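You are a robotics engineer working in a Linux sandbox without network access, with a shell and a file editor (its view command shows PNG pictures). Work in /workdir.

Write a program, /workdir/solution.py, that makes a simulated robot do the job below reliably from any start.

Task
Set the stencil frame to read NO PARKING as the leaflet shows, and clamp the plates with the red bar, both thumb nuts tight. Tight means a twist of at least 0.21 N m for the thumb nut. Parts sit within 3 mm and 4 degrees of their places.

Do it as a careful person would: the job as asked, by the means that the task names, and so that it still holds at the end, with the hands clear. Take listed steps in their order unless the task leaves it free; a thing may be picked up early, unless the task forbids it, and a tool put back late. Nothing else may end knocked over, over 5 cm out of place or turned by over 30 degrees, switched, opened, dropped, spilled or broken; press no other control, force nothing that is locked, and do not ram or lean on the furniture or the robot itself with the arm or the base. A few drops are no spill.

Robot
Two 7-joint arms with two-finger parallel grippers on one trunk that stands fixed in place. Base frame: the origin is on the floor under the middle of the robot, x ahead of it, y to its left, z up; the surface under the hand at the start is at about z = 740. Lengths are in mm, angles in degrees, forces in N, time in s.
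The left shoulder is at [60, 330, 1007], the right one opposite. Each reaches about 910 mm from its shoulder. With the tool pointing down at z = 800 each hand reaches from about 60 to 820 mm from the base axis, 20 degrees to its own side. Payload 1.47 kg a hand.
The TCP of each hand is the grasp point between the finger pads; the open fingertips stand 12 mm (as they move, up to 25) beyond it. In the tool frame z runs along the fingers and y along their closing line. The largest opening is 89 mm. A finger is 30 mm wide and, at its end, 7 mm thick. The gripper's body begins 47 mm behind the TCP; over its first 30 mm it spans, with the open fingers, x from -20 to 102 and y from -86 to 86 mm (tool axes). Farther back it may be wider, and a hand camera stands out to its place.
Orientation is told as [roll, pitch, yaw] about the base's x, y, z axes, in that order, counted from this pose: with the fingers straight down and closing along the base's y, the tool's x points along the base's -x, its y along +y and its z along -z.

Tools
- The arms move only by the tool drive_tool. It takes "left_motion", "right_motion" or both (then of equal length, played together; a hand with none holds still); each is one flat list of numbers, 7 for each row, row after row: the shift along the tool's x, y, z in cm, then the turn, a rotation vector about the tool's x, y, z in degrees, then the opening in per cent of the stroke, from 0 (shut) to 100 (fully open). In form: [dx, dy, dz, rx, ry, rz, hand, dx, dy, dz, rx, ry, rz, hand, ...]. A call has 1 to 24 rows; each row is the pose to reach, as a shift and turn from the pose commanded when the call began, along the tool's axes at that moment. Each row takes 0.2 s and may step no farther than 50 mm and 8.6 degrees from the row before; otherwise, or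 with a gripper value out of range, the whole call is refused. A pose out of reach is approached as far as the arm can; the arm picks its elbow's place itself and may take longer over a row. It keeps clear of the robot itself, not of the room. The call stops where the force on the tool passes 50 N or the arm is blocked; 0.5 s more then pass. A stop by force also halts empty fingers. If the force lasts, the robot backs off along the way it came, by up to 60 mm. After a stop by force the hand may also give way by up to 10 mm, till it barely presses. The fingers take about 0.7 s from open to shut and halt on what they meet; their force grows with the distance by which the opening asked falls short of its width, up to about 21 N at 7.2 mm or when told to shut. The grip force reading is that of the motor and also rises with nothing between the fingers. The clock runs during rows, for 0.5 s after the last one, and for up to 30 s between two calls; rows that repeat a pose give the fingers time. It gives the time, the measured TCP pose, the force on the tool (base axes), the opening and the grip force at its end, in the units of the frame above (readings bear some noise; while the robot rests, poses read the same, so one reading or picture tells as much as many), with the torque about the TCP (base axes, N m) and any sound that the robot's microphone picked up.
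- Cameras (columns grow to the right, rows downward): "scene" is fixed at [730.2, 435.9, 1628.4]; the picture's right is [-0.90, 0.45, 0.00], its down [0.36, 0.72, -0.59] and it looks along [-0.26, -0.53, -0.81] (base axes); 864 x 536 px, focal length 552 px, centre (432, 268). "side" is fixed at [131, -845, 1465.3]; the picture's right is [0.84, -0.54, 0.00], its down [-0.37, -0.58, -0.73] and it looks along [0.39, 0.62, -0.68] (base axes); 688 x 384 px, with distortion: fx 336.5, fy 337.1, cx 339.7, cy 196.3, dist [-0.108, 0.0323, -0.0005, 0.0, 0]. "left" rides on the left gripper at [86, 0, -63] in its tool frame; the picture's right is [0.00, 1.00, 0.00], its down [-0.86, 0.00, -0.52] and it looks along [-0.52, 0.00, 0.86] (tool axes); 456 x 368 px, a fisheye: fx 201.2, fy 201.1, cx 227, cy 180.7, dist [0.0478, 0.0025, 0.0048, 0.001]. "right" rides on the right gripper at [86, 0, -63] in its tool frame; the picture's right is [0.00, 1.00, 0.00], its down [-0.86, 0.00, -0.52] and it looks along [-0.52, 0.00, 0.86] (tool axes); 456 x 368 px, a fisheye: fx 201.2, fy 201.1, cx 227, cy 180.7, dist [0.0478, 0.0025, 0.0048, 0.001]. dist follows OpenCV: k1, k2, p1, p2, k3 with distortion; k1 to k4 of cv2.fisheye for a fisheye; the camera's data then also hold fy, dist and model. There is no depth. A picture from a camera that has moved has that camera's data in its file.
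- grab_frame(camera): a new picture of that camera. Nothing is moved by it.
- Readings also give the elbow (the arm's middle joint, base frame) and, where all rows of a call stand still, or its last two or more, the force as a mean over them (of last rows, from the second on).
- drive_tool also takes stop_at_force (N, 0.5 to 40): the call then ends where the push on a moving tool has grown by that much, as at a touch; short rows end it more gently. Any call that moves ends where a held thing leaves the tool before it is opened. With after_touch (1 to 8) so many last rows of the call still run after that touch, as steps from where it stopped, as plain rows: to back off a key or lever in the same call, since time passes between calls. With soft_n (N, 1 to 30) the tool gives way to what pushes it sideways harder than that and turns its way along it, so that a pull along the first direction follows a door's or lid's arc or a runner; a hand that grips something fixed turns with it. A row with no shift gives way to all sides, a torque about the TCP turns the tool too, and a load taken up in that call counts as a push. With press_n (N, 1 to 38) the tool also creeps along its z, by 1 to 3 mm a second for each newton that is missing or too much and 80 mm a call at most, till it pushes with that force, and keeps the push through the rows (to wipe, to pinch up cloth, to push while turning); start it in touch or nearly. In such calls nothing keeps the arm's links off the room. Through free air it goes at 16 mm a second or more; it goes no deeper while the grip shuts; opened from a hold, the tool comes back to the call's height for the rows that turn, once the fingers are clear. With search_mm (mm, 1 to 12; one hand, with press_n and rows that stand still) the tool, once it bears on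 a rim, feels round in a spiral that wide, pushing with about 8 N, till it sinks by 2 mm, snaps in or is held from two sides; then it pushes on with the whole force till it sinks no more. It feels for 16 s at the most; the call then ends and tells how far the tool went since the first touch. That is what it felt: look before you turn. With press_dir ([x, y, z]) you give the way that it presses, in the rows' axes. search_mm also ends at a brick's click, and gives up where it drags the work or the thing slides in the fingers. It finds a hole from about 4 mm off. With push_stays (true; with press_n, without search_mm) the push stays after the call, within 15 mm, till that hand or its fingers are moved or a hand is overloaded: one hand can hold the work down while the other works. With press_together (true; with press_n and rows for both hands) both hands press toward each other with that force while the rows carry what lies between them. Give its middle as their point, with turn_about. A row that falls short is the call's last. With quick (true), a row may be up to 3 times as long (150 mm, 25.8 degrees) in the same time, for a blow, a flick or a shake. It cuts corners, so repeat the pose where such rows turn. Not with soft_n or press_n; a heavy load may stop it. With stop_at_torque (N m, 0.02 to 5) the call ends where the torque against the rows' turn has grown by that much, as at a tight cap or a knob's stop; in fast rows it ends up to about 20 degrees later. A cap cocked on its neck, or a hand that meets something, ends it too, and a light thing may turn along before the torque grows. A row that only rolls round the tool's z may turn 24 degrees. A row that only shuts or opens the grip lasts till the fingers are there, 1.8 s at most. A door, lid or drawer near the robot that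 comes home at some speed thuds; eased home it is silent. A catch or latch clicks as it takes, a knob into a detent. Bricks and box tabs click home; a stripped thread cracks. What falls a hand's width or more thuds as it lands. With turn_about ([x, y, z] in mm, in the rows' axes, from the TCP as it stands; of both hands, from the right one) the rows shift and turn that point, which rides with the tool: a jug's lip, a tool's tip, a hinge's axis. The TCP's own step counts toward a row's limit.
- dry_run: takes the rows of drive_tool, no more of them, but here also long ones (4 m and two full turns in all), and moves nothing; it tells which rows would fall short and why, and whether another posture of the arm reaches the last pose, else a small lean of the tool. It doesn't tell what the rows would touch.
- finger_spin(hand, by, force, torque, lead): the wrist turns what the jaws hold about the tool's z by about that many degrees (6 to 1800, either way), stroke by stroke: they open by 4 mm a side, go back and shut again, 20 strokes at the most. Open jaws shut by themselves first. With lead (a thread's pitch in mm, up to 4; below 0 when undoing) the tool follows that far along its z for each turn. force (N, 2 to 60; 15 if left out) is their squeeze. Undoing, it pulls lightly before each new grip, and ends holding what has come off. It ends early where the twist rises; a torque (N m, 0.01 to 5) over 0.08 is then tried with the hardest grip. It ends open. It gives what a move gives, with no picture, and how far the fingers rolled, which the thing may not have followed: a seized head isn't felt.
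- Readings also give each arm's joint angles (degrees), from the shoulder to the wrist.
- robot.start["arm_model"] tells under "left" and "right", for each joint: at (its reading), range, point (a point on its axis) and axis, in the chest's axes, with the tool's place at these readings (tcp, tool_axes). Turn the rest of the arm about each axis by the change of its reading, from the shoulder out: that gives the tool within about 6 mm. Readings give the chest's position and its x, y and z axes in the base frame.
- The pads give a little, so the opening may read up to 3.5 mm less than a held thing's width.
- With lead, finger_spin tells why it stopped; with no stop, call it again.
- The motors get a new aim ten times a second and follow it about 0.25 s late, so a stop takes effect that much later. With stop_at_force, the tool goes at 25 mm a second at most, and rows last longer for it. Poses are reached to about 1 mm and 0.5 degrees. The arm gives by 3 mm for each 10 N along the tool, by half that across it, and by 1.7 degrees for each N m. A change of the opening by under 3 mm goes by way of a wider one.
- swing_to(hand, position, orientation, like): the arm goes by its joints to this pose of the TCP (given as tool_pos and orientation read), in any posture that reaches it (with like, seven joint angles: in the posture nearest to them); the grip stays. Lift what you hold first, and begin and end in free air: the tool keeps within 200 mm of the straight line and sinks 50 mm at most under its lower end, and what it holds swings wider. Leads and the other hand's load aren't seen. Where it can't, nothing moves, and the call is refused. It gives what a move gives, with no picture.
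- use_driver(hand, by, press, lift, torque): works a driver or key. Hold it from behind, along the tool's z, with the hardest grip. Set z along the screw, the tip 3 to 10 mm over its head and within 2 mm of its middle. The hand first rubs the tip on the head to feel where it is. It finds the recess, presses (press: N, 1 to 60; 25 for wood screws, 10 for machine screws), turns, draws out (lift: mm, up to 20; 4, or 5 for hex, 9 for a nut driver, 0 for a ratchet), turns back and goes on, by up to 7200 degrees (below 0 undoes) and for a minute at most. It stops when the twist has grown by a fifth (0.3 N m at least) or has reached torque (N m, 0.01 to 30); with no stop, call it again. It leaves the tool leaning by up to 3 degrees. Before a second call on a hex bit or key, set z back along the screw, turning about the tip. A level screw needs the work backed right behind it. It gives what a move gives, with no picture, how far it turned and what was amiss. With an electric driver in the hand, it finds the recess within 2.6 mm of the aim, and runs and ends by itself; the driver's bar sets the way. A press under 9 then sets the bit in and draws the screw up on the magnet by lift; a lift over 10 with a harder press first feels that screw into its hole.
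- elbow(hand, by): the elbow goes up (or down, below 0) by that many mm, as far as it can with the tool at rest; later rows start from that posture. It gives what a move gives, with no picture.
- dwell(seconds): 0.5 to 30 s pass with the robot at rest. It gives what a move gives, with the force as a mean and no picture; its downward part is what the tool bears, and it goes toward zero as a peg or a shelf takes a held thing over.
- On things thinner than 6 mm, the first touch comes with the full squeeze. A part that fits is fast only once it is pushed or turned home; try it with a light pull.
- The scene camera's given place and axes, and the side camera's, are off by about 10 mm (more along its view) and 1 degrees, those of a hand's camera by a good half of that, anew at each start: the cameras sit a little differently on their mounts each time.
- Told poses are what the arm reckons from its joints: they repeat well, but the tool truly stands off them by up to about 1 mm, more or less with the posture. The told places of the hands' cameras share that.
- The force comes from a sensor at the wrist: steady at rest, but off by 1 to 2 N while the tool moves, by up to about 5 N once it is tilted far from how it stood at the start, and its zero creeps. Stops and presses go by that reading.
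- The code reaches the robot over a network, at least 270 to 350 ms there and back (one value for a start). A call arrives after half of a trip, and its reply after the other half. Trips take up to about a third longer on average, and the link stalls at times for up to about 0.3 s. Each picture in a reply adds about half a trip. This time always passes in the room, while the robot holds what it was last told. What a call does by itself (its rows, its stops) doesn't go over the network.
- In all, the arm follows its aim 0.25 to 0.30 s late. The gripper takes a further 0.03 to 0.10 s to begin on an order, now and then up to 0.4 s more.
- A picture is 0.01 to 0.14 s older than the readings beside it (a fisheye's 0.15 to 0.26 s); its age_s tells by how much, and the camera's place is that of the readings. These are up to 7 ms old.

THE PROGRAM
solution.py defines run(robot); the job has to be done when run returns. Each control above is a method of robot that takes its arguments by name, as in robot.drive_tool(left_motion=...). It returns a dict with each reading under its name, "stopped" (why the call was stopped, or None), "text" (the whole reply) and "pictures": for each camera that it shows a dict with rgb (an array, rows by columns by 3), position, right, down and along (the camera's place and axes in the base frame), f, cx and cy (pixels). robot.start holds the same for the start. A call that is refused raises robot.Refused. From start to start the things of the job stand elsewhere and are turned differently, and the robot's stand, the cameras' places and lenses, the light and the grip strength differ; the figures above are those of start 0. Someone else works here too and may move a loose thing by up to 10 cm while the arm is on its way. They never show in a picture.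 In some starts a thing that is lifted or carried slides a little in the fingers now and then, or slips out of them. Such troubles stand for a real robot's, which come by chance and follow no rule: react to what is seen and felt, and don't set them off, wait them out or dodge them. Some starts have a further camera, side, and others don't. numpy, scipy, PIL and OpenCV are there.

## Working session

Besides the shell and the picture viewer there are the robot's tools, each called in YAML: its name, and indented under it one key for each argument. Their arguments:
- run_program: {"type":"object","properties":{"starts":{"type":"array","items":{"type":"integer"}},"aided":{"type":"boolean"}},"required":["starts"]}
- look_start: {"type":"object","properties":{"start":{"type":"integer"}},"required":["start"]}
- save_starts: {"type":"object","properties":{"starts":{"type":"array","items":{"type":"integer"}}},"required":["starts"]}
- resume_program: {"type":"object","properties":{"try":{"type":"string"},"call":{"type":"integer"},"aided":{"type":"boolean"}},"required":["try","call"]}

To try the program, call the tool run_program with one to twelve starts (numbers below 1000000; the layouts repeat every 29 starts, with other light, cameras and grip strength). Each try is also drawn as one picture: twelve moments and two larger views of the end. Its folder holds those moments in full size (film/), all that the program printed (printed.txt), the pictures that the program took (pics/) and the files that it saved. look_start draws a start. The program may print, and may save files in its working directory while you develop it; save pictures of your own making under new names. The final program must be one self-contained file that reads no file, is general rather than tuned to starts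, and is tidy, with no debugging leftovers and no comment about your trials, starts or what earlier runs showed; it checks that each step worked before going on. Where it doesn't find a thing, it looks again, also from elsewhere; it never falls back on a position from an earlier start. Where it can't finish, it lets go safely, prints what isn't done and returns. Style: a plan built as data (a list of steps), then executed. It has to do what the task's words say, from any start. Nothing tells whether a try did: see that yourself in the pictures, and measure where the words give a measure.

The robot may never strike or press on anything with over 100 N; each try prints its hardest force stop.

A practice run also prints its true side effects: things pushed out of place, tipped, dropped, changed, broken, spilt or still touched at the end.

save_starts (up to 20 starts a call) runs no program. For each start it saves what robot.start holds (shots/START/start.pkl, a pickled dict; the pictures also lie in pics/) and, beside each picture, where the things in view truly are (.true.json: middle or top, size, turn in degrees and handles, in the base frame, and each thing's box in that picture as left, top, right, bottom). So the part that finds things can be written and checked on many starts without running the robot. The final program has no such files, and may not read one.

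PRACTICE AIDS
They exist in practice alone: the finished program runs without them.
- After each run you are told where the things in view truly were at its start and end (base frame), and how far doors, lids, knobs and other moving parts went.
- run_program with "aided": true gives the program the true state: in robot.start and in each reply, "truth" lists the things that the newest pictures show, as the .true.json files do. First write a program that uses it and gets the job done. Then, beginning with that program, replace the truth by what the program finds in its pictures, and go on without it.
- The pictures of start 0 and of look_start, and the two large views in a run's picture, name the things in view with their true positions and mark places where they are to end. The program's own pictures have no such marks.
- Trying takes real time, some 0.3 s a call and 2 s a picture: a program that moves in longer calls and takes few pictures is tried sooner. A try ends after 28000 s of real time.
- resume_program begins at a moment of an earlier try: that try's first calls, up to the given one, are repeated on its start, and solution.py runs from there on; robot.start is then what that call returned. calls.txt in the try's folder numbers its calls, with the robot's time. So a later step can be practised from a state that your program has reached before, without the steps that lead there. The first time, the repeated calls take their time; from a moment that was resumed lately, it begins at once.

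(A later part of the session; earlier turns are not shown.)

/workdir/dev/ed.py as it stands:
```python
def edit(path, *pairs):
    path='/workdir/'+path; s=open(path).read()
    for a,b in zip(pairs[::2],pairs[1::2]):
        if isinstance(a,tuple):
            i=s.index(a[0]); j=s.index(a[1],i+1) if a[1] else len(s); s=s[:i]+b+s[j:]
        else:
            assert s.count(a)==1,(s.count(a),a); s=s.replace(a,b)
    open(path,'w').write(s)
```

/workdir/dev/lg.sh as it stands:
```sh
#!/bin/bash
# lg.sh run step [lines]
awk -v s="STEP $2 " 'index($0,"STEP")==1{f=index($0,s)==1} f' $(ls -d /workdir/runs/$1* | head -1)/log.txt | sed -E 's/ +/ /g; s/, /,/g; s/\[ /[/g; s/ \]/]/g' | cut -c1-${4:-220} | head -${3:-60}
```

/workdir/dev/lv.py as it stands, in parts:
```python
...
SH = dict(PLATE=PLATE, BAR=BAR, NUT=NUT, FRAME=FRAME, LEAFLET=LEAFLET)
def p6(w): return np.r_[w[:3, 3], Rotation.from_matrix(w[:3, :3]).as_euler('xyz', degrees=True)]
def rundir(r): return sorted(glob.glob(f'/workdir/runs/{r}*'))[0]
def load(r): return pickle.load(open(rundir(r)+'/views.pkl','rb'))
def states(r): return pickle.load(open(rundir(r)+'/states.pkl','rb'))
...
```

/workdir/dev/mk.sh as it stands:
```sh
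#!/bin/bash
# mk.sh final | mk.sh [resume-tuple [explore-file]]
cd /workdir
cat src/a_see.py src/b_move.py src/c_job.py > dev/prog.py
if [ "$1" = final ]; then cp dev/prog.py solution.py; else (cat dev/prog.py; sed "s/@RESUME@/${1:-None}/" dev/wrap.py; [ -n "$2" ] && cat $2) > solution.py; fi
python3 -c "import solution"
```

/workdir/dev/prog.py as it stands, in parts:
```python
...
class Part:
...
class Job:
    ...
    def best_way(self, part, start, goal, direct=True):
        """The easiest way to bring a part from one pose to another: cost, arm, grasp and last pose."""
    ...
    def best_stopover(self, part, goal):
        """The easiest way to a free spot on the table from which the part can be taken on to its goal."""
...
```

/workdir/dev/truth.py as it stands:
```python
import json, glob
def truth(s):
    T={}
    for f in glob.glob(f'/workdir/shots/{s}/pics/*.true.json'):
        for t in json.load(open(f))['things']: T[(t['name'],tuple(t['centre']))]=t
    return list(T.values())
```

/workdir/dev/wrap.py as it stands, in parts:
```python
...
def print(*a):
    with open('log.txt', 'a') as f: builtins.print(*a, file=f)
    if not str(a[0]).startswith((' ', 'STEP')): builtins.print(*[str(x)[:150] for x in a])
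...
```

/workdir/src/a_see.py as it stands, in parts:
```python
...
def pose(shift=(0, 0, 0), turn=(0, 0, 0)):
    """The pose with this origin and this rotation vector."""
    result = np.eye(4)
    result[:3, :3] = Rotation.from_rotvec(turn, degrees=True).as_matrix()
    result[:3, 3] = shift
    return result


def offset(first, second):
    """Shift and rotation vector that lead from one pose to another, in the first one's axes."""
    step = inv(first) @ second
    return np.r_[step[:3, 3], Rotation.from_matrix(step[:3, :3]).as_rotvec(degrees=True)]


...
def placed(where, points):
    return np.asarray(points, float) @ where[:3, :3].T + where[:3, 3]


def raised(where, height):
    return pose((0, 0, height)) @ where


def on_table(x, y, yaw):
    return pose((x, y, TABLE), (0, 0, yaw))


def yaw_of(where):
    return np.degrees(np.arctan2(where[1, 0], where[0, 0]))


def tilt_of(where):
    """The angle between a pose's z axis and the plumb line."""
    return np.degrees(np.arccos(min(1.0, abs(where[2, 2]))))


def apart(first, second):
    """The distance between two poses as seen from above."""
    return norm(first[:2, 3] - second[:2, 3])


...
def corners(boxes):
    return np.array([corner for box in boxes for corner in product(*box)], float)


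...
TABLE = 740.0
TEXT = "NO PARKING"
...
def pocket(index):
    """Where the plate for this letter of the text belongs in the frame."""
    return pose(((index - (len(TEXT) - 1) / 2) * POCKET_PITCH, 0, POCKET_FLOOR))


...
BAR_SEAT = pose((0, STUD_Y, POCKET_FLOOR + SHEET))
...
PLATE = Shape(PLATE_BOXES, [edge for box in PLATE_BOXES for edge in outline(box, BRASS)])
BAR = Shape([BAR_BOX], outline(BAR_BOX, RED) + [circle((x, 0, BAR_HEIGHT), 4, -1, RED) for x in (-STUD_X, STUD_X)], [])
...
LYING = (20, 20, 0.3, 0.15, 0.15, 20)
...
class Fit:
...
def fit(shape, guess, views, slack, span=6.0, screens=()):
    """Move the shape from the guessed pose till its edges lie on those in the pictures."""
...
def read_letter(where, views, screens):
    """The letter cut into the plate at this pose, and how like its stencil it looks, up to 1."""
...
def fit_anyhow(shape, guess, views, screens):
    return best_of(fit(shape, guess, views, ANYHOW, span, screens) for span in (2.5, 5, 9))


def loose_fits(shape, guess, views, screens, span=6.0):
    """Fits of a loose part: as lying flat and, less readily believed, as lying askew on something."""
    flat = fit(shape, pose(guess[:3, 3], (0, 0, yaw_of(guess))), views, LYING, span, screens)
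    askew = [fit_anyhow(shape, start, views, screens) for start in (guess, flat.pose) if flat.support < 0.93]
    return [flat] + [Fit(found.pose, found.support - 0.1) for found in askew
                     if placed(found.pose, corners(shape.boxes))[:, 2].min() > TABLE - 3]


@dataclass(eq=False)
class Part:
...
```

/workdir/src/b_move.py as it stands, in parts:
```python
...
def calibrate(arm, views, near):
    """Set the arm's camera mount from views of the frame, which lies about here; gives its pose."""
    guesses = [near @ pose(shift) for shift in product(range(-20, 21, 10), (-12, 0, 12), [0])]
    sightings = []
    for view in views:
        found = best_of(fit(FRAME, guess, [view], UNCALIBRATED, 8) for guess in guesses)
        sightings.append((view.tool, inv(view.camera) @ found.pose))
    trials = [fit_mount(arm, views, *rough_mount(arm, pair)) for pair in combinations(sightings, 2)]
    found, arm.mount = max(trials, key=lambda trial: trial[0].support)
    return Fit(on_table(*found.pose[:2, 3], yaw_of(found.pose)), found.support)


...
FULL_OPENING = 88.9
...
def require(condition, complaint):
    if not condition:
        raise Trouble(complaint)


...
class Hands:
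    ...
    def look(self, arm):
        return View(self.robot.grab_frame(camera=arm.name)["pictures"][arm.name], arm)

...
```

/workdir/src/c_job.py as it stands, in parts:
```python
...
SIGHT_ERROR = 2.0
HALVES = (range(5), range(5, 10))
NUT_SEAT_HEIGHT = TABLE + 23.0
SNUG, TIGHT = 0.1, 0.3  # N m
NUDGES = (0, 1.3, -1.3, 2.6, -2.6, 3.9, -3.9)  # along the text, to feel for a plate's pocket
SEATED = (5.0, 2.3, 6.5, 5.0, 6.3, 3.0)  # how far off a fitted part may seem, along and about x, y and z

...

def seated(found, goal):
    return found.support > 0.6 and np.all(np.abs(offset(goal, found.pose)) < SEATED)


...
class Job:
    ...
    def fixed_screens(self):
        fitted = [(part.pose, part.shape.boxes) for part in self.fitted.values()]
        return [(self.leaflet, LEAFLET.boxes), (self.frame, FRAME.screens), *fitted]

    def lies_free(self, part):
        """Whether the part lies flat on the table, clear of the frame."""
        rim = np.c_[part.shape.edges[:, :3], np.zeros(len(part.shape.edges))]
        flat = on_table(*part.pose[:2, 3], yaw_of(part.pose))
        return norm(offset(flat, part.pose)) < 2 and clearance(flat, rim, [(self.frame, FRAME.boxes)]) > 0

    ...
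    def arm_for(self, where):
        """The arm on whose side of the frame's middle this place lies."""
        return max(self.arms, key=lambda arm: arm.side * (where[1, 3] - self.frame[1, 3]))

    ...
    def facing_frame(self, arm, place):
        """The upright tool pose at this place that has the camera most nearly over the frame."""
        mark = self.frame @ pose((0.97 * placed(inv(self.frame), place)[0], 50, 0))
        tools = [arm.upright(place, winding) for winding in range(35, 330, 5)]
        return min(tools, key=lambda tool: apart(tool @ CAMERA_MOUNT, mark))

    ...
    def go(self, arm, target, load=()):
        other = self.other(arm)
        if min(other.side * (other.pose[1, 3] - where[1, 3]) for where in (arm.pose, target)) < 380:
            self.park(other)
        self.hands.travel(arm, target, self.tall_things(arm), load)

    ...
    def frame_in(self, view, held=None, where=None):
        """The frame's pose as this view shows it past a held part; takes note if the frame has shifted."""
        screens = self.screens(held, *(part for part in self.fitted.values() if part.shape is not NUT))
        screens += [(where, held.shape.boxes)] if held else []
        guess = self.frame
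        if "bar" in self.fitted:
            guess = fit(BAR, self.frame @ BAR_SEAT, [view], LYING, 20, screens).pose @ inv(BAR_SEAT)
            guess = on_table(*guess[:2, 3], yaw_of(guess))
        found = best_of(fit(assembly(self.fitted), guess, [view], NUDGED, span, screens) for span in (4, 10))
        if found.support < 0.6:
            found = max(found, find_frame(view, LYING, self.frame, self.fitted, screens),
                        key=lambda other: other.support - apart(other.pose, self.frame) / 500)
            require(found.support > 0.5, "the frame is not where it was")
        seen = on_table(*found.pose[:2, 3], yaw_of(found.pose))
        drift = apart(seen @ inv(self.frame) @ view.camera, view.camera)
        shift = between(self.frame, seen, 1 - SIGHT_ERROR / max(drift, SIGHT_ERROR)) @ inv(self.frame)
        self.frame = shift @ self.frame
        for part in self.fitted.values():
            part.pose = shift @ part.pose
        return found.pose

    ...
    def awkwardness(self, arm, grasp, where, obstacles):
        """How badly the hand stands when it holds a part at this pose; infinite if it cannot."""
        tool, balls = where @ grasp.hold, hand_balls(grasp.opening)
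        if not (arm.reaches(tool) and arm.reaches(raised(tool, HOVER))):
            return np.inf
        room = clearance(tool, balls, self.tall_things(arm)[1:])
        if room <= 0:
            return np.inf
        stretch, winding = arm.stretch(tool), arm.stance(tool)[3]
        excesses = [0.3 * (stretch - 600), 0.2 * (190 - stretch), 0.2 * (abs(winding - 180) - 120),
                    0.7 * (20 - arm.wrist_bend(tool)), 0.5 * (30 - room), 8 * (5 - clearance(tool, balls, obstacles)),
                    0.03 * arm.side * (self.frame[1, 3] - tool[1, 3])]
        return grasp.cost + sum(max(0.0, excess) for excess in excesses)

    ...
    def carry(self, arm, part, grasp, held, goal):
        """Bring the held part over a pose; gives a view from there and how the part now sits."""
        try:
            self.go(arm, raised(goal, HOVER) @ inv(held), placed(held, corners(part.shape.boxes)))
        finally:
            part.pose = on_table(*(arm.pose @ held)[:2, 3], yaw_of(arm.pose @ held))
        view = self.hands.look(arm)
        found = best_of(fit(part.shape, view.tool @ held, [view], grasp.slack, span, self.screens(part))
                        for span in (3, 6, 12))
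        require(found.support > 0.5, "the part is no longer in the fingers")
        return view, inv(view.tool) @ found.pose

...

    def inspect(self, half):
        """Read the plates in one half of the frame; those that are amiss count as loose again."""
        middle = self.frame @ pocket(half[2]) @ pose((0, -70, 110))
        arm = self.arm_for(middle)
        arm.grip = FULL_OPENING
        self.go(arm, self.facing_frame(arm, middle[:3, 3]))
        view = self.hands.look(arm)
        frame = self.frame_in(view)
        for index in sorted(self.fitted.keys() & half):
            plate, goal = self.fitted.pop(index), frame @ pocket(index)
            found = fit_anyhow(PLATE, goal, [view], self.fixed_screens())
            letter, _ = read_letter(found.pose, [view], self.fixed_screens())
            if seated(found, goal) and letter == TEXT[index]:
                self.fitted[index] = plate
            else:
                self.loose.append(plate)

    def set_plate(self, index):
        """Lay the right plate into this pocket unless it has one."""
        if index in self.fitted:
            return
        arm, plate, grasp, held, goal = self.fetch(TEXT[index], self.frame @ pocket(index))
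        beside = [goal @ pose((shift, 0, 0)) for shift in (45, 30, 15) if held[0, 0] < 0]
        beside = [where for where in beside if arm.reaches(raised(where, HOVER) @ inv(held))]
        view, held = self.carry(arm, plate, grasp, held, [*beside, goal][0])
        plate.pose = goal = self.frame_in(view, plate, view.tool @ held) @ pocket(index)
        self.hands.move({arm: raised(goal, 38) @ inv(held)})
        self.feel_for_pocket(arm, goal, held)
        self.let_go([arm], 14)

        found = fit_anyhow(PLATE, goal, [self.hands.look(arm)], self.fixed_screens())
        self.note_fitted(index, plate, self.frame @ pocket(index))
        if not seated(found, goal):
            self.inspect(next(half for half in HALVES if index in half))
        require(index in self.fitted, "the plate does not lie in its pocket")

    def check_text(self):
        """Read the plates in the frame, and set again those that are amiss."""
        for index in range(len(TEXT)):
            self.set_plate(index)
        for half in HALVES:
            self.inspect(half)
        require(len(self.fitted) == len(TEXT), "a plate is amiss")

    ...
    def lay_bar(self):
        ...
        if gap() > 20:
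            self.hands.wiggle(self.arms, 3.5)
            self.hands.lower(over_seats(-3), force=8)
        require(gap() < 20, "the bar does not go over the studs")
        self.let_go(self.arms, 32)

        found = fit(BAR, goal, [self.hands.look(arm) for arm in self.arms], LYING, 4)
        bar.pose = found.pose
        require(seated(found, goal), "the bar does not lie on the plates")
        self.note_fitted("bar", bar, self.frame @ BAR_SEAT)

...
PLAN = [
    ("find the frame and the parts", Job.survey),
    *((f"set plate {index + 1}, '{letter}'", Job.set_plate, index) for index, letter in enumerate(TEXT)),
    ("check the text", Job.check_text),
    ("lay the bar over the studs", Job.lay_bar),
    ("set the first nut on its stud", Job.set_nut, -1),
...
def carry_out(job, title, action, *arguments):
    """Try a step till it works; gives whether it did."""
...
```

```bash
cd /workdir/dev; cat > e3.py <<'E'
from ed import edit
edit('src/a_see.py',
('''    flat = fit(shape, pose(guess[:3, 3]''','''@dataclass(eq=False)'''),
'''    height = guess[2, 3] - TABLE
    flat = fit(shape, raised(laid_flat(guess), height * (height > 3)), views, LYING, span, screens)
    askew = [fit_anyhow(shape, start, views, screens) for start in (guess, flat.pose) if flat.support < 0.93]
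    return [flat] + [Fit(found.pose, found.support - 0.1) for found in askew
                     if -3 < placed(found.pose, corners(shape.boxes))[:, 2].min() - TABLE < 26]


''',
('''def tilt_of(where):''','''def apart('''),
'''def laid_flat(where):
    return on_table(*where[:2, 3], yaw_of(where))


''')
edit('src/b_move.py','Fit(on_table(*found.pose[:2, 3], yaw_of(found.pose)), found.support)','Fit(laid_flat(found.pose), found.support)')
edit('src/c_job.py',
'HALVES = (range(5), range(5, 10))\n','',
'SEATED = (5.0, 2.3, 6.5, 5.0, 6.3, 3.0)','SEATED = (2.2, 2.0, 3.5, 5.0, 5.5, 3.0)',
'''def seated(found, goal):
    return found.support > 0.6 and np.all(np.abs(offset(goal, found.pose)) < SEATED)''',
'''def seated(found, goal, leeway=1.0):
    return found.support > 0.6 and np.all(np.abs(offset(goal, found.pose)) / leeway < SEATED)''',
'flat = on_table(*part.pose[:2, 3], yaw_of(part.pose))','flat = laid_flat(part.pose)',
'''            guess = fit(BAR, self.frame @ BAR_SEAT, [view], LYING, 20, screens).pose @ inv(BAR_SEAT)
            guess = on_table(*guess[:2, 3], yaw_of(guess))
''','''            guess = laid_flat(fit(BAR, self.frame @ BAR_SEAT, [view], LYING, 20, screens).pose @ inv(BAR_SEAT))
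''',
'seen = on_table(*found.pose[:2, 3], yaw_of(found.pose))','seen = laid_flat(found.pose)',
'part.pose = on_table(*(arm.pose @ held)[:2, 3], yaw_of(arm.pose @ held))','part.pose = laid_flat(arm.pose @ held)',
'        if room <= 0:\n','        if room <= 0 or np.min(placed(tool, balls[:, :3])[:, 2] - balls[:, 3]) < TABLE:\n',
('''    def inspect(self, half):''','''    def set_plate('''),
'''    def inspect(self, indices):
        """Read and measure these plates in the frame from two places; any that is amiss counts as loose again."""
        middle = np.clip(np.mean(indices), 2, len(TEXT) - 3)
        arm = self.arm_for(self.frame @ pocket(middle))
        arm.grip = FULL_OPENING
        views, frames = [], []
        for step in (-1, 1):
            self.go(arm, self.facing_frame(arm, placed(self.frame @ pocket(middle + step), (0, -70, 110))))
            views.append(self.hands.look(arm))
            frames.append(self.frame_in(views[-1]))
        for view, frame in zip(views, frames):
            view.tool = self.frame @ inv(frame) @ view.tool
        for index in indices:
            plate = self.fitted.pop(index)
            found = fit_anyhow(PLATE, plate.pose, views, self.fixed_screens())
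            letter, _ = read_letter(found.pose, views, self.fixed_screens())
            if seated(found, plate.pose) and letter == TEXT[index]:
                self.fitted[index] = plate
            else:
                self.loose.append(plate)

''',
'self.inspect(next(half for half in HALVES if index in half))','self.inspect([index])',
'''        for half in HALVES:
            self.inspect(half)
''','''        self.inspect(range(5))
        self.inspect(range(5, len(TEXT)))
''',
'require(seated(found, goal), "the bar','require(seated(found, goal, leeway=2), "the bar')
E
python3 e3.py; cd ..; grep -n "tilt_of" src/*; tail -1 runs/029_start584/calls.txt; python3 - <<'E'
import pickle
S=pickle.load(open('/workdir/runs/028_start584/states.pkl','rb')); pickle.dump({12:S[13]},open('/workdir/runs/029_start584/states.pkl','wb'))
E
cat > dev/x4.py <<'E'
def explore(job):
    print('STEP 12 x'); print('result', carry_out(job, *PLAN[11]))
E
dev/mk.sh "('029_start584',12)" dev/x4.py
```

```text
377 749.4 s grab_frame
```

resume_program:
  try: "029_start584"
  call: 376

```text
start 584: the program ran to its end; ended at 1091 s after 168 calls; force stops 0; side effects: none; picture: runs/030_start584/film.png
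truly, at the start (base frame, mm): stencil frame middle [516.0, -124.0, 758.0], turned -88.0 degrees; letter n plate middle [520.0, 331.0, 750.0], turned -108.0 degrees; letter o plate middle [661.0, -313.0, 750.0], turned -93.0 degrees; blank plate middle [654.0, -28.0, 750.0], turned -59.0 degrees; letter p plate middle [663.0, 228.0, 750.0], turned -114.0 degrees; letter a plate middle [686.0, -439.0, 750.0], turned -92.0 degrees; letter r plate middle [692.0, 85.0, 750.0], turned -54.0 degrees; letter k plate middle [655.0, -123.0, 750.0], turned -81.0 degrees; letter i plate middle [385.0, -485.0, 750.0], turned 119.0 degrees; letter n plate middle [631.0, -562.0, 750.0], turned -42.0 degrees; letter g plate middle [643.0, -202.0, 750.0], turned -89.0 degrees; clamp bar middle [421.0, -73.0, 748.0], turned -90.0 degrees; thumb nut middle [350.0, 3.0, 749.0], turned -17.0 degrees; thumb nut middle [539.0, -605.0, 749.0], turned 150.0 degrees
truly, at the end (base frame, mm): stencil frame middle [515.0, -123.0, 758.0], turned -88.0 degrees; letter n plate middle [508.0, 106.0, 755.0], turned -88.0 degrees; letter o plate middle [510.0, 55.0, 755.0], turned -88.0 degrees; blank plate middle [511.0, 5.0, 755.0], turned -88.0 degrees; letter p plate middle [513.0, -47.0, 755.0], turned -88.0 degrees; letter a plate middle [514.0, -98.0, 755.0], turned -88.0 degrees; letter r plate middle [517.0, -148.0, 755.0], turned -88.0 degrees; letter k plate middle [517.0, -200.0, 755.0], turned -88.0 degrees; letter i plate middle [520.0, -251.0, 755.0], turned -88.0 degrees; letter n plate middle [521.0, -302.0, 755.0], turned -87.0 degrees; letter g plate middle [523.0, -352.0, 755.0], turned -88.0 degrees; clamp bar middle [420.0, -73.0, 748.0], turned -90.0 degrees; thumb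 nut middle [350.0, 3.0, 749.0], turned -17.0 degrees; thumb nut middle [539.0, -605.0, 749.0], turned 150.0 degrees; leaflet middle [881.0, -158.0, 873.0], turned -95.0 degrees
check the text: a plate is amiss
check the text: the part is no longer in the fingers
letting go: the move was stopped: stopped in row 1 (right hand): the held thing left the tool; the commanded pose is now the measured one
check the text: the part does not lie where it was seen
check the text: the part does not lie where it was seen
check the text: the move was stopped: stopped in row 5 (right hand): the held thing left the tool; the commanded pose is now the measured one
check the text: the part does not lie where it was seen
result True
```

```bash
cd /workdir/dev; ./lg.sh 030 12 2000 165 | grep -v "miss " | awk '/fit PLATE/{if($3>b){b=$3;l=$0};next} {if(l)print l; l="";b=0; print}' | grep -v "fit FRAME" | awk '/no longer in the fingers/&&!s{s=NR} {a[NR]=$0} END{for(i=s-14;i<s+62;i++)print a[i]}'
```

```text
 c367 view 22 right carry
 fit PLATE 0.96 d[0.6 -4.08 -4.86 -2.72 -0.23 -0.23] at[510.59 -482.54 780.35 -2.69 -0.17 -90.21]
 c368 t955.4 drive fetch>move>follow r [560.8,-481.4,790.4] [-0.2,2.3,180.0] F[-1.4,0.8,1.0] T[-0.12,-0.22,0.0] o38.1/28.3 q[-11 24 -7 118 6 36 -21] 
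 c369 t958.1 drive set_plate>fetch>lower r [561.5,-481.2,778.6] [0.1,2.4,-180.0] F[-1.3,0.3,2.8] T[-0.02,-0.1,-0.01] o38.1/28.6 q[-11 25 -6 118 6 34 -21] 
 c370 t959.6 drive fetch>let_go>set_grip r [561.6,-481.7,777.6] [0.1,2.4,179.9] F[-1.2,0.9,1.6] T[-0.13,-0.17,0.0] o52.1/0.1 q[-11 25 -6 118 6 34 -21] 
 c371 t961.1 drive lift>move>follow r [561.1,-481.2,822.6] [0.1,2.5,179.9] F[-1.6,0.7,1.8] T[-0.11,-0.22,-0.01] o52.1/0.1 q[-10 20 -7 118 5 40 -20] 
 c372 t964.6 drive go>travel>follow r [557.5,-482.7,817.9] [-0.1,0.0,90.2] F[-1.2,0.6,1.4] T[-0.1,-0.15,0.01] o22.1/0.0 q[4 22 -22 116 12 44 64] 
 c373 view 23 right pick
 fit PLATE 0.94 d[-1.02 2.21 0.02 -0. 0.01 0.68] at[516.69 -481.16 740.02 -0. 0.01 -89.33]
 c374 t968.4 drive pick>take>lower r [560.1,-480.6,772.5] [-0.2,0.0,90.7] F[-1.4,0.8,1.6] T[-0.12,-0.2,0.0] o22.1/0.0 q[2 28 -20 116 15 38 62] 
 c375 t970.3 drive pick>take>set_grip r [560.2,-480.6,772.8] [-0.2,0.0,90.7] F[-1.1,1.0,1.6] T[-0.14,-0.16,0.0] o2.8/25.1 q[2 28 -20 116 15 38 62] 
 c376 t971.9 drive lift>move>follow r [559.9,-480.9,818.3] [-0.2,0.0,90.7] F[-1.4,1.5,0.8] T[-0.24,-0.23,0.0] o2.8/25.3 q[4 23 -22 116 12 44 64] 
 c377 t973.8 drive go>travel>follow r [566.0,-349.7,822.6] [-0.1,0.0,91.8] F[-1.1,0.8,1.2] T[-0.12,-0.16,0.01] o0.0/21.5 q[16 19 -18 119 9 43 80] 
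 c378 view 24 right carry
check the text: the part is no longer in the fingers
 c379 t975.3 drive lift>move>follow r [566.1,-350.1,822.5] [-0.1,0.0,91.8] F[-1.2,0.8,1.4] T[-0.11,-0.17,0.0] o0.0/20.9 q[15 19 -18 119 9 43 80] STOP stopped in row 
letting go: the move was stopped: stopped in row 1 (right hand): the held thing left the tool; the commanded pose is now the measured one
 c380 t984.8 drive go>travel>follow r [566.0,-350.1,824.1] [-0.1,0.1,111.7] F[-1.4,1.4,1.2] T[-0.22,-0.2,-0.01] o52.4/0.0 q[13 19 -15 119 7 43 61] 
 c381 view 25 right pick
 c382 t988.5 drive go>travel>follow r [565.8,-350.1,814.6] [-0.2,0.0,-178.1] F[-1.3,1.3,0.8] T[-0.2,-0.19,-0.01] o52.4/0.1 q[2 19 -4 119 2 42 -6] 
 c383 view 26 right pick
 fit PLATE 0.54 d[-0.65 0.27 6.78 -6.58 1.37 -0.13] at[524.18 -348.98 746.78 -6.58 1.36 -88.21]
 c384 t991.4 drive go>travel>follow r [521.9,-350.8,909.8] [-0.1,-0.1,-178.8] F[-1.1,0.9,1.0] T[-0.13,-0.15,0.0] o88.8/0.1 q[2 3 -5 124 0 54 -4] 
 c385 view 27 right look_round
check the text: the part does not lie where it was seen
 c386 t999.9 drive go>travel>follow r [575.8,-433.8,838.1] [-2.3,-35.2,24.7] F[-0.1,-0.1,2.1] T[-0.1,0.14,-0.04] o21.6/0.0 q[-4 13 -9 132 77 21 74] 
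 c387 view 28 right pick
 c388 t1003.5 drive go>travel>follow r [575.6,-434.8,828.3] [-2.4,-35.3,94.9] F[-1.2,0.5,3.0] T[-0.37,-0.13,-0.16] o21.6/0.0 q[-15 32 -11 100 39 72 40] 
 c389 view 29 right pick
 fit PLATE 0.26 d[-2.65 -2.17 -3.09 -1.43 0.77 1.06] at[526.29 -404.2 751.69 -1.37 0.78 -88.32]
 c390 t1006.8 drive go>travel>follow r [531.7,-417.7,909.8] [0.1,0.0,94.3] F[-1.3,1.2,0.7] T[-0.18,-0.19,0.0] o88.5/0.2 q[5 6 -16 120 2 54 74] 
 c391 view 30 right look_round
check the text: the part does not lie where it was seen
 c392 t1011.7 drive go>travel>follow r [492.1,-468.5,818.1] [0.3,-0.2,95.9] F[-1.4,1.0,1.3] T[-0.15,-0.21,0.0] o21.6/0.1 q[0 11 -18 131 6 39 62] 
 c393 view 31 right pick
 fit PLATE 0.89 d[-0.41 1.64 0.02 0.01 0.01 1.2] at[451. -472.07 740.02 0.01 0.01 -82.93]
 c394 t1015.9 drive pick>take>lower r [493.5,-466.9,773.1] [0.3,-0.1,97.0] F[-1.2,1.2,1.3] T[-0.18,-0.17,0.0] o21.6/0.0 q[-1 18 -16 132 9 32 59] 
 c395 t1017.6 drive pick>take>set_grip r [493.5,-466.8,773.4] [0.2,-0.1,97.0] F[-0.8,1.1,1.3] T[-0.14,-0.16,-0.01] o2.8/24.8 q[-1 18 -16 132 9 32 59] 
 c396 t1019.0 drive lift>move>follow r [493.3,-466.4,818.1] [0.1,0.0,97.0] F[-1.1,0.9,0.8] T[-0.13,-0.19,0.0] o2.8/24.9 q[0 11 -18 131 6 39 62] 
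 c397 t1021.2 drive go>travel>follow r [567.1,-348.9,822.9] [0.1,-0.2,92.2] F[-1.0,1.3,1.4] T[-0.2,-0.14,-0.01] o0.0/20.1 q[10 19 -13 119 6 43 81] STOP stopped in ro
check the text: the move was stopped: stopped in row 5 (right hand): the held thing left the tool; the commanded pose is now the measured one
 c398 t1022.3 drive lift>move>follow r [567.3,-350.0,830.5] [0.1,-0.2,92.2] F[-1.3,1.0,0.9] T[-0.14,-0.2,0.0] o0.0/19.7 q[10 18 -13 118 6 44 81] 
 c399 t1031.7 drive go>travel>follow r [567.4,-348.5,823.8] [0.1,-0.1,112.3] F[-1.1,1.3,1.5] T[-0.2,-0.15,-0.01] o52.1/0.0 q[8 19 -10 119 5 43 62] 
 c400 view 32 right pick
 c401 t1035.2 drive go>travel>follow r [567.9,-348.4,813.9] [0.2,-0.1,-177.7] F[-1.2,1.4,1.6] T[-0.2,-0.17,0.0] o52.1/0.0 q[-2 20 0 119 0 42 -4] 
 c402 view 33 right pick
 fit PLATE 0.53 d[-0.64 0.06 5.32 -7.95 -0.05 0.05] at[523.89 -348.95 745.32 -7.95 -0.04 -87.94]
 c403 t1037.9 drive go>travel>follow r [523.1,-350.5,910.0] [0.2,0.0,-177.8] F[-1.4,1.1,0.9] T[-0.16,-0.18,-0.01] o88.8/0.1 q[-3 3 0 124 0 54 -4] 
 c404 view 34 right look_round
check the text: the part does not lie where it was seen
 c405 t1044.7 drive go>travel>follow r [530.9,-452.6,818.3] [0.0,-0.2,90.6] F[-0.8,1.3,1.7] T[-0.19,-0.12,-0.01] o21.6/0.1 q[-4 16 -11 124 5 41 71] 
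 c406 view 35 right pick
 fit PLATE 0.86 d[-0.12 -0.79 -0.52 0.08 0.12 -0.4] at[485.78 -452.9 739.43 0.1 0.11 -89.79]
 c407 t1048.7 drive pick>take>lower r [529.6,-452.6,773.2] [0.0,-0.1,90.2] F[-0.7,1.3,1.2] T[-0.2,-0.1,-0.01] o21.6/0.0 q[-4 21 -10 125 7 34 70] 
 c408 t1050.3 drive pick>take>set_grip r [529.5,-452.6,773.0] [-0.1,-0.1,90.1] F[-0.7,1.2,1.3] T[-0.16,-0.1,-0.01] o2.8/24.8 q[-4 22 -10 125 7 34 70] 
 c409 t1051.8 drive lift>move>follow r [529.4,-452.7,818.0] [-0.1,-0.1,90.1] F[-1.0,1.0,0.0] T[-0.15,-0.18,-0.01] o2.8/25.1 q[-3 16 -12 124 5 40 72] 
 c410 t1053.6 drive go>travel>follow r [565.9,-349.3,822.4] [-0.2,-0.2,92.1] F[-1.0,1.2,0.3] T[-0.19,-0.16,0.01] o2.8/26.0 q[5 18 -8 119 4 42 83] 
 c411 view 36 right carry
 fit PLATE 0.93 d[0.28 -0.92 0.79 0.39 -0.25 0.14] at[521.65 -351.54 790.22 0.5 -0.15 -87.63]
 c412 t1055.4 drive set_plate>move>follow r [567.4,-349.5,814.8] [0.2,-0.1,92.1] F[-0.8,1.4,0.6] T[-0.21,-0.14,0.0] o2.8/25.2 q[5 20 -8 119 4 42 83] 
 c413 t1056.9 drive touch_down>move>follow r [567.5,-349.4,788.1] [0.2,-0.1,92.1] F[-0.5,0.7,0.6] T[-0.1,-0.1,0.0] o2.8/25.1 q[5 23 -7 119 5 38 82] 
 c414 t1059.7 drive feel_for_pocket>touch_down>lower r [567.0,-349.8,778.1] [0.2,-0.2,92.0] F[-1.1,1.0,1.5] T[-0.24,-0.12,0.0] o2.8/25.5 q[5 24 -7 120 5 37 82] STOP 
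 c415 t1061.2 drive set_plate>let_go>set_grip r [567.0,-348.7,778.0] [0.2,-0.2,92.0] F[-0.7,1.3,1.0] T[-0.2,-0.11,0.0] o14.0/0.0 q[5 24 -7 120 5 37 82] 
 c416 t1062.7 drive lift>move>follow r [566.7,-349.6,823.0] [0.2,-0.2,92.0] F[-0.4,1.6,1.4] T[-0.25,-0.07,0.0] o14.0/0.0 q[5 19 -8 119 4 43 83] 
 c417 view 37 right set_plate
 fit PLATE 0.94 d[2.83 1.85 5.96 3.48 -4.11 -0.62] at[524.7 -354.16 750.47 3.51 -4.09 -88.64]
 c418 t1066.9 drive go>travel>follow r [447.7,-201.0,854.8] [0.0,0.2,-176.6] F[-0.7,1.2,1.6] T[-0.17,-0.11,0.0] o88.8/0.0 q[11 -2 7 139 0 42 15] 
 c419 view 38 right inspect
 c420 t1069.1 drive go>travel>follow r [451.0,-303.6,854.4] [-0.1,0.1,-176.1] F[-0.9,1.3,0.9] T[-0.2,-0.12,0.01] o88.8/0.0 q[4 -5 -1 143 0 42 0] 
 c421 view 39 right inspect
 fit PLATE 0.85 d[0.02 0.83 0.21 3.42 -0.02 0.24] at[523.63 -351.54 744.71 3.42 -0.03 -87.73]
 c422 t1072.3 drive park>travel>follow r [389.4,-560.7,909.8] [-0.3,0.2,-155.3] F[-1.2,1.2,1.4] T[-0.18,-0.17,0.01] o88.8/0.1 q[-12 -9 -23 136 -4 53 -56] 
 c423 t1076.3 drive go>travel>follow l [438.4,54.3,852.9] [0.1,-0.1,178.6] F[-0.4,0.3,0.2] T[-0.04,-0.07,0.0] o88.8/0.0 q[33 9 3 127 0 45 35] 
 c424 view 40 left inspect
 c425 t1078.7 drive go>travel>follow l [440.4,-47.3,853.4] [0.0,-0.2,179.7] F[0.0,0.4,-0.2] T[-0.06,-0.01,0.0] o88.8/0.0 q[39 20 6 110 -3 50 46] 
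 c426 view 41 left inspect
```

```bash
cd /workdir/dev; ./lg.sh 030 12 2000 165 | grep -v "miss " | awk '/a plate is amiss/{exit} /fit PLATE/{n++; if($3>b){b=$3;l=$0}; if(n%3==0){print l;b=0}}'; ./lg.sh 030 12 2000 165 | grep "take>lower\|view 2[01] " ; ./lg.sh 030 12 2000 165 | awk '/view 21 /{f=1} /take>lower/{f=0} f' | head -16;  ./lg.sh 030 12 2000 165 | awk '/view 40 /{f=1} f&&/fit PLATE/{n++; if($3>b){b=$3;l=$0}; if(n%3==0){print l;b=0}}'
```

```text
 fit PLATE 0.90 d[0.16 0.34 0.43 1.6 2.82 -0.34] at[507.54 105.39 744.93 1.59 2.83 -88.36]
 fit PLATE 0.99 d[3.48 -0.16 4.42 1.12 -9.45 -0.48] at[508.89 51.09 748.92 1.17 -9.44 -88.63]
 fit PLATE 0.91 d[-0.71 -0.17 0.42 0.81 -2.64 -0.11] at[510.46 4.3 744.92 0.81 -2.64 -88.19]
 fit PLATE 1.00 d[-0.52 4.85 4.17 5.74 -0.26 0.34] at[517.22 -46.68 748.67 5.73 -0.28 -87.73]
 fit PLATE 0.99 d[-0.33 -0.54 1.84 1.84 2.01 0.72] at[513.57 -98.02 746.34 1.85 2. -87.31]
 fit PLATE 0.86 d[-0.91 0.7 -1.71 -0.54 -0.88 -0.02] at[516.26 -146.74 742.79 -0.54 -0.88 -87.99]
 fit PLATE 0.70 d[-0.86 -3.04 5.21 -5.4 0.3 -0.28] at[514.33 -197.89 749.71 -5.4 0.29 -88.26]
 fit PLATE 0.69 d[-0.24 -0.29 0.27 -0.43 -2.69 -0.45] at[518.9 -249.38 744.77 -0.42 -2.69 -88.41]
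 fit PLATE 0.62 d[0.34 1.29 -2.34 0.45 5.84 -0.42] at[522.3 -300.87 742.16 0.43 5.84 -88.37]
 fit PLATE 0.88 d[2.66 0.36 -1.3 0.56 1.43 0.38] at[523.25 -354.2 743.2 0.56 1.43 -87.59]
 c279 t786.4 drive pick>take>lower l [552.9,58.1,779.6] [1.5,7.4,92.9] F[-0.2,-0.1,0.5] T[0.04,-0.04,0.02] o21.6/0.0 q[31 31 -4 108 15 39 -72] 
 c294 t811.9 drive pick>take>lower l [557.6,-43.8,777.8] [-1.6,-0.9,92.1] F[0.1,-0.4,0.2] T[0.06,0.01,0.0] o22.1/0.0 q[41 42 -4 89 1 48 -51] 
 c324 t867.4 drive pick>take>lower r [560.1,-199.9,780.7] [-2.8,2.4,-88.5] F[-1.0,1.2,1.2] T[-0.18,-0.15,0.0] o21.6/0.0 q[2 26 12 115 -4 41 -76] 
 c347 t908.7 drive pick>take>lower r [564.5,-299.7,779.0] [-0.3,2.4,-88.6] F[-1.2,0.7,1.8] T[-0.12,-0.18,-0.01] o22.1/0.0 q[-7 24 10 120 -3 37 -87] 
 c359 view 20 right pick
 c361 view 21 right pick
 c362 t947.3 drive pick>take>lower r [567.8,-352.2,781.3] [-1.6,1.9,-178.3] F[-0.3,0.3,1.5] T[-0.17,-0.2,0.02] o52.1/0.0 q[0 23 -3 121 5 34 -8] STOP stopped in row 1
 c374 t968.4 drive pick>take>lower r [560.1,-480.6,772.5] [-0.2,0.0,90.7] F[-1.4,0.8,1.6] T[-0.12,-0.2,0.0] o22.1/0.0 q[2 28 -20 116 15 38 62] 
 c394 t1015.9 drive pick>take>lower r [493.5,-466.9,773.1] [0.3,-0.1,97.0] F[-1.2,1.2,1.3] T[-0.18,-0.17,0.0] o21.6/0.0 q[-1 18 -16 132 9 32 59] 
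 c407 t1048.7 drive pick>take>lower r [529.6,-452.6,773.2] [0.0,-0.1,90.2] F[-0.7,1.3,1.2] T[-0.2,-0.1,-0.01] o21.6/0.0 q[-4 21 -10 125 7 34 70] 
 c361 view 21 right pick
 fit PLATE 0.65 d[-0.09 1.29 0.32 -0.03 -0.01 0.46] at[524.09 -351.41 744.82 -0.03 -0.01 -87.51]
 fit PLATE 0.83 d[0.59 2. 3.39 2.15 1.94 -0.22] at[524.82 -352.06 747.89 2.15 1.94 -88.16]
 fit PLATE 0.83 d[0.79 2.03 4.18 1.5 0.96 0.06] at[524.86 -352.27 748.68 1.5 0.96 -87.9]
 fit PLATE 0.81 d[0.8 2.04 4.2 1.56 0.79 0.05] at[524.87 -352.27 748.7 1.56 0.79 -87.91]
 fit PLATE 0.83 d[0.7 0.71 3.06 2.21 1.79 -0.67] at[524.82 -352.08 747.88 2.16 1.79 -88.15]
 fit PLATE 0.82 d[0.91 0.75 3.9 1.56 1.05 -0.44] at[524.87 -352.28 748.72 1.52 1.05 -87.94]
 fit PLATE 0.82 d[0.88 0.73 3.84 1.58 0.71 -0.39] at[524.86 -352.26 748.66 1.54 0.71 -87.9]
 fit PLATE 0.54 d[0.08 -1.15 0.13 0. 0.01 0.59] at[523.95 -351.42 744.63 0. 0.01 92.61]
 fit PLATE 0.62 d[-0.45 -2.15 2.89 -3.83 -0.55 -0.46] at[524.97 -351.92 747.39 -3.82 -0.56 91.59]
 fit PLATE 0.62 d[-0.42 -2.15 2.85 -3.87 -0.58 -0.49] at[524.97 -351.89 747.35 -3.87 -0.6 91.55]
 fit PLATE 0.61 d[-0.12 -2.97 -1.8 -10.32 -0.54 -0.7] at[525.77 -351.57 742.7 -10.31 -0.6 91.38]
 fit PLATE 0.67 d[-0.31 -0.65 0.86 -3.25 3.11 -0.56] at[524.61 -351.71 745.5 -3.27 3.1 91.97]
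 fit PLATE 0.62 d[-0.52 -1. 2.72 -3.88 -0.58 -1.08] at[524.97 -351.89 747.35 -3.87 -0.61 91.56]
 fit PLATE 0.61 d[-0.22 -1.8 -1.96 -10.3 -0.56 -1.28] at[525.76 -351.57 742.67 -10.29 -0.66 91.39]
 fit PLATE 0.92 d[-0.04 0.47 -0.59 0.97 3.09 -0.03] at[507.08 107.11 743.91 0.97 3.09 -87.98]
 fit PLATE 0.92 d[-0.01 -0.04 0.62 1.76 1.94 0.47] at[508.36 56.09 745.12 1.77 1.93 -87.49]
 fit PLATE 0.96 d[-0.77 -0.14 1.09 1.55 -1.14 0.04] at[510.04 5.88 745.59 1.55 -1.14 -87.96]
 fit PLATE 0.96 d[0.02 0.29 0.88 2.22 -1.71 0.2] at[512.29 -45.86 745.38 2.22 -1.71 -87.82]
 fit PLATE 0.94 d[0.18 -0.58 0.28 0.4 0.91 0.09] at[513.23 -97.02 744.78 0.4 0.91 -87.89]
 fit PLATE 0.85 d[-0.93 0.77 -0.59 1.44 -0.55 -0.41] at[516.33 -146.83 743.91 1.44 -0.55 -88.4]
 fit PLATE 0.76 d[-0.02 -0.41 0.21 0.6 0.37 -0.13] at[516.98 -198.75 744.71 0.6 0.37 -88.11]
 fit PLATE 0.90 d[0.04 0.01 -0.16 0.3 0.14 -0.] at[519.2 -249.77 744.34 0.3 0.14 -87.98]
 fit PLATE 0.86 d[0.1 0.01 -0.1 1.35 -1.58 0.33] at[521. -300.8 744.4 1.35 -1.59 -87.67]
 fit PLATE 0.91 d[-0.69 0.73 1.21 3.75 0.72 0.49] at[523.49 -350.94 745.71 3.76 0.71 -87.47]
```

```bash
cd /workdir/dev; ./lg.sh 030 12 2000 165 | awk '/a plate is amiss/{exit} /view|FRAME/'; cat > t44.py <<'E'
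from lv import *
import time
S=states('028')[13]
st=pickle.load(open(sorted(glob.glob('/workdir/shots/*/start.pkl'))[0],'rb'))
job=Job(NS(start=st)); P=lambda t: Part(t[0],SH[t[1]],t[2])
job.frame,job.leaflet,job.loose,job.fitted=S['frame'],S['leaflet'],[P(t) for t in S['loose']],{k:P(t) for k,t in S['fitted'].items()}
for k in range(10):
    p=job.fitted.pop(k); t=time.time(); c,a,g,e=job.best_way(p,p.pose,job.frame@pocket(k)); print(k,round(c),a.name,g.kind,g.cost,end=' | ')
    if k in(0,5,9): c,a,g,e=job.best_stopover(p,job.frame@pocket(k)); print(round(c),a.name,g.kind,g.cost,round(time.time()-t,1),end='')
    print(); job.fitted[k]=p
E
python3 t44.py
```

```text
 c266 view 0 left inspect
 fit FRAME 0.76 d[-0.09 0.65 0.51 -0.01 0.03 -0.01] at[515.63 -123.72 740.51 -0.01 0.03 -88.07]
 fit FRAME 0.76 d[-0.09 0.67 0.52 -0.01 0.03 -0.01] at[515.65 -123.71 740.52 -0.01 0.03 -88.07]
 c268 view 1 left inspect
 fit FRAME 0.78 d[0.42 0.04 0.45 -0.02 0.02 -0.11] at[515.04 -124.24 740.45 -0.02 0.02 -88.17]
 fit FRAME 0.77 d[0.4 0.04 0.45 -0.02 0.03 -0.11] at[515.03 -124.23 740.45 -0.02 0.03 -88.17]
 c271 view 2 right inspect
 fit FRAME 0.83 d[-1.17 -0.18 0.63 0. 0.05 0.21] at[514.76 -122.66 740.63 0. 0.05 -87.84]
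 fit FRAME 0.83 d[-1.16 -0.18 0.61 -0. 0.05 0.22] at[514.77 -122.67 740.61 -0. 0.05 -87.84]
 c273 view 3 right inspect
 fit FRAME 0.70 d[-3.63 -0.53 0.29 -0.01 -0.01 0.18] at[514.33 -120.22 740.29 -0.01 -0.01 -87.87]
 fit FRAME 0.69 d[-3.7 -0.52 0.24 -0.01 -0.01 0.18] at[514.34 -120.15 740.24 -0.01 -0.01 -87.87]
0 29 left ((0, 43.5, 8), 0) 0.0 | 30 left ((0, 43.5, 8), 0) 0.0 12.6
1 29 left ((0, 43.5, 8), 0) 0.0 | 
2 29 left ((0, 43.5, 8), 0) 0.0 | 
3 29 left ((0, 43.5, 8), 0) 0.0 | 
4 29 left ((0, 43.5, 8), 0) 0.0 | 
5 29 right ((0, 43.5, 8), 0) 0.0 | 30 right ((0, 43.5, 8), 0) 0.0 10.7
6 29 right ((0, 43.5, 8), 0) 0.0 | 
7 29 right ((0, 43.5, 8), 0) 0.0 | 
8 29 right ((0, 43.5, 8), 0) 0.0 | 
9 80 right ((0, 43.5, 8), 0) 18.0 | 45 right ((0, 43.5, 4), 90) 0.0 8.2
```

```bash
cd /workdir; dev/mk.sh; cd dev; cat t14.py | head -40; time python3 t14.py '027*' 2>&1 | tail -14 | cut -c1-200
```

```text
from lv import *
from truth import truth
from multiprocessing import Pool
def one(d):
    r=d.split('/')[-1]
    L=load(r); S=states(r); s=S[2]; V=[mk(e,s['mounts'][e['name']=='right']) for e in L if e['who']=='survey']
    screens=[(s['leaflet'],LEAFLET.boxes),(s['frame'],FRAME.screens)]
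    n=int(r.split('start')[1])%29; T=truth(n); out=[r]
    for k in (29,58,87,116):
        try: T+=[t for t in truth(n+k) if not any(u['name']==t['name'] and norm(np.subtract(u['centre'],t['centre']))<25 for u in T)]
        except Exception: pass
    P=find_plates(V,screens)+find_nuts(V,screens)+find_bar(V,screens)
    out.append(''.join(sorted(p.name[0] for p in P)))
    for p in P:
        t=min(T,key=lambda t: norm(p.pose[:2,3]-t['centre'][:2])); w=on_table(*t['centre'][:2],t['yaw']); o=offset(w,p.pose)
        if norm(o[:3])>4 or tilt_of(p.pose)>3: out.append(f"\n   {p.name}/{t['name']} {o[:3]} {tilt_of(p.pose):.0f}")
    return ' '.join(out)
if __name__=='__main__':
    for r in Pool(2).imap(one,sorted(glob.glob('/workdir/runs/'+(sys.argv[1] if sys.argv[1:] else '01[014]')+'*'))): print(r)
    if norm(o[:3])>4 or tilt_of(p.pose)>3: out.append(f"\n   {p.name}/{t['name']} {o[:3]} {tilt_of(p.pose):.0f}")
                        ^^^^^^^
NameError: name 'tilt_of' is not defined
"""

The above exception was the direct cause of the following exception:

Traceback (most recent call last):
  File "/workdir/dev/t14.py", line 19, in <module>
    for r in Pool(2).imap(one,sorted(glob.glob('/workdir/runs/'+(sys.argv[1] if sys.argv[1:] else '01[014]')+'*'))): print(r)
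             ~~~~~~~~~~~~^^^^^^^^^^^^^^^^^^^^^^^^^^^^^^^^^^^^^^^^^^^^^^^^^^^^^^^^^^^^^^^^^^^^^^^^^^^^^^^^^^^^^^^^^^
NameError: name 'tilt_of' is not defined
real	0m11.081s
user	0m21.127s
sys	0m0.339s
```

```bash
cd /workdir/dev; sed -i 's/^def rundir/def tilt_of(w): return np.degrees(np.arccos(min(1.0, abs(w[2, 2]))))\ndef rundir/' lv.py; time python3 t14.py '027*' 2>&1 | tail -30 | cut -c1-200
```

```text
027_start111  AGIKNNOPRbnn
027_start32  AGIKNNOPRbnn 
   bar/clamp bar [-0.12 -2.22 -1.17] 6
027_start584  AGIKNNOPRbnn
027_start63  AGIKNNOPRbnn
027_start7001  AGIKNNOPRbnn
027_start7006  AGIKNNOPRbnn
027_start7023  AGIKNNOPRbnn
027_start7041  AGIKNNOPRbnn
027_start7078  AGIKNNOPRbnn
027_start7096  AGIKNNOPRbnn
027_start7099  AGIKNNOPRbnn
027_start7114  AGIKNNOPRbnn
real	1m9.664s
user	2m13.057s
sys	0m2.253s
```

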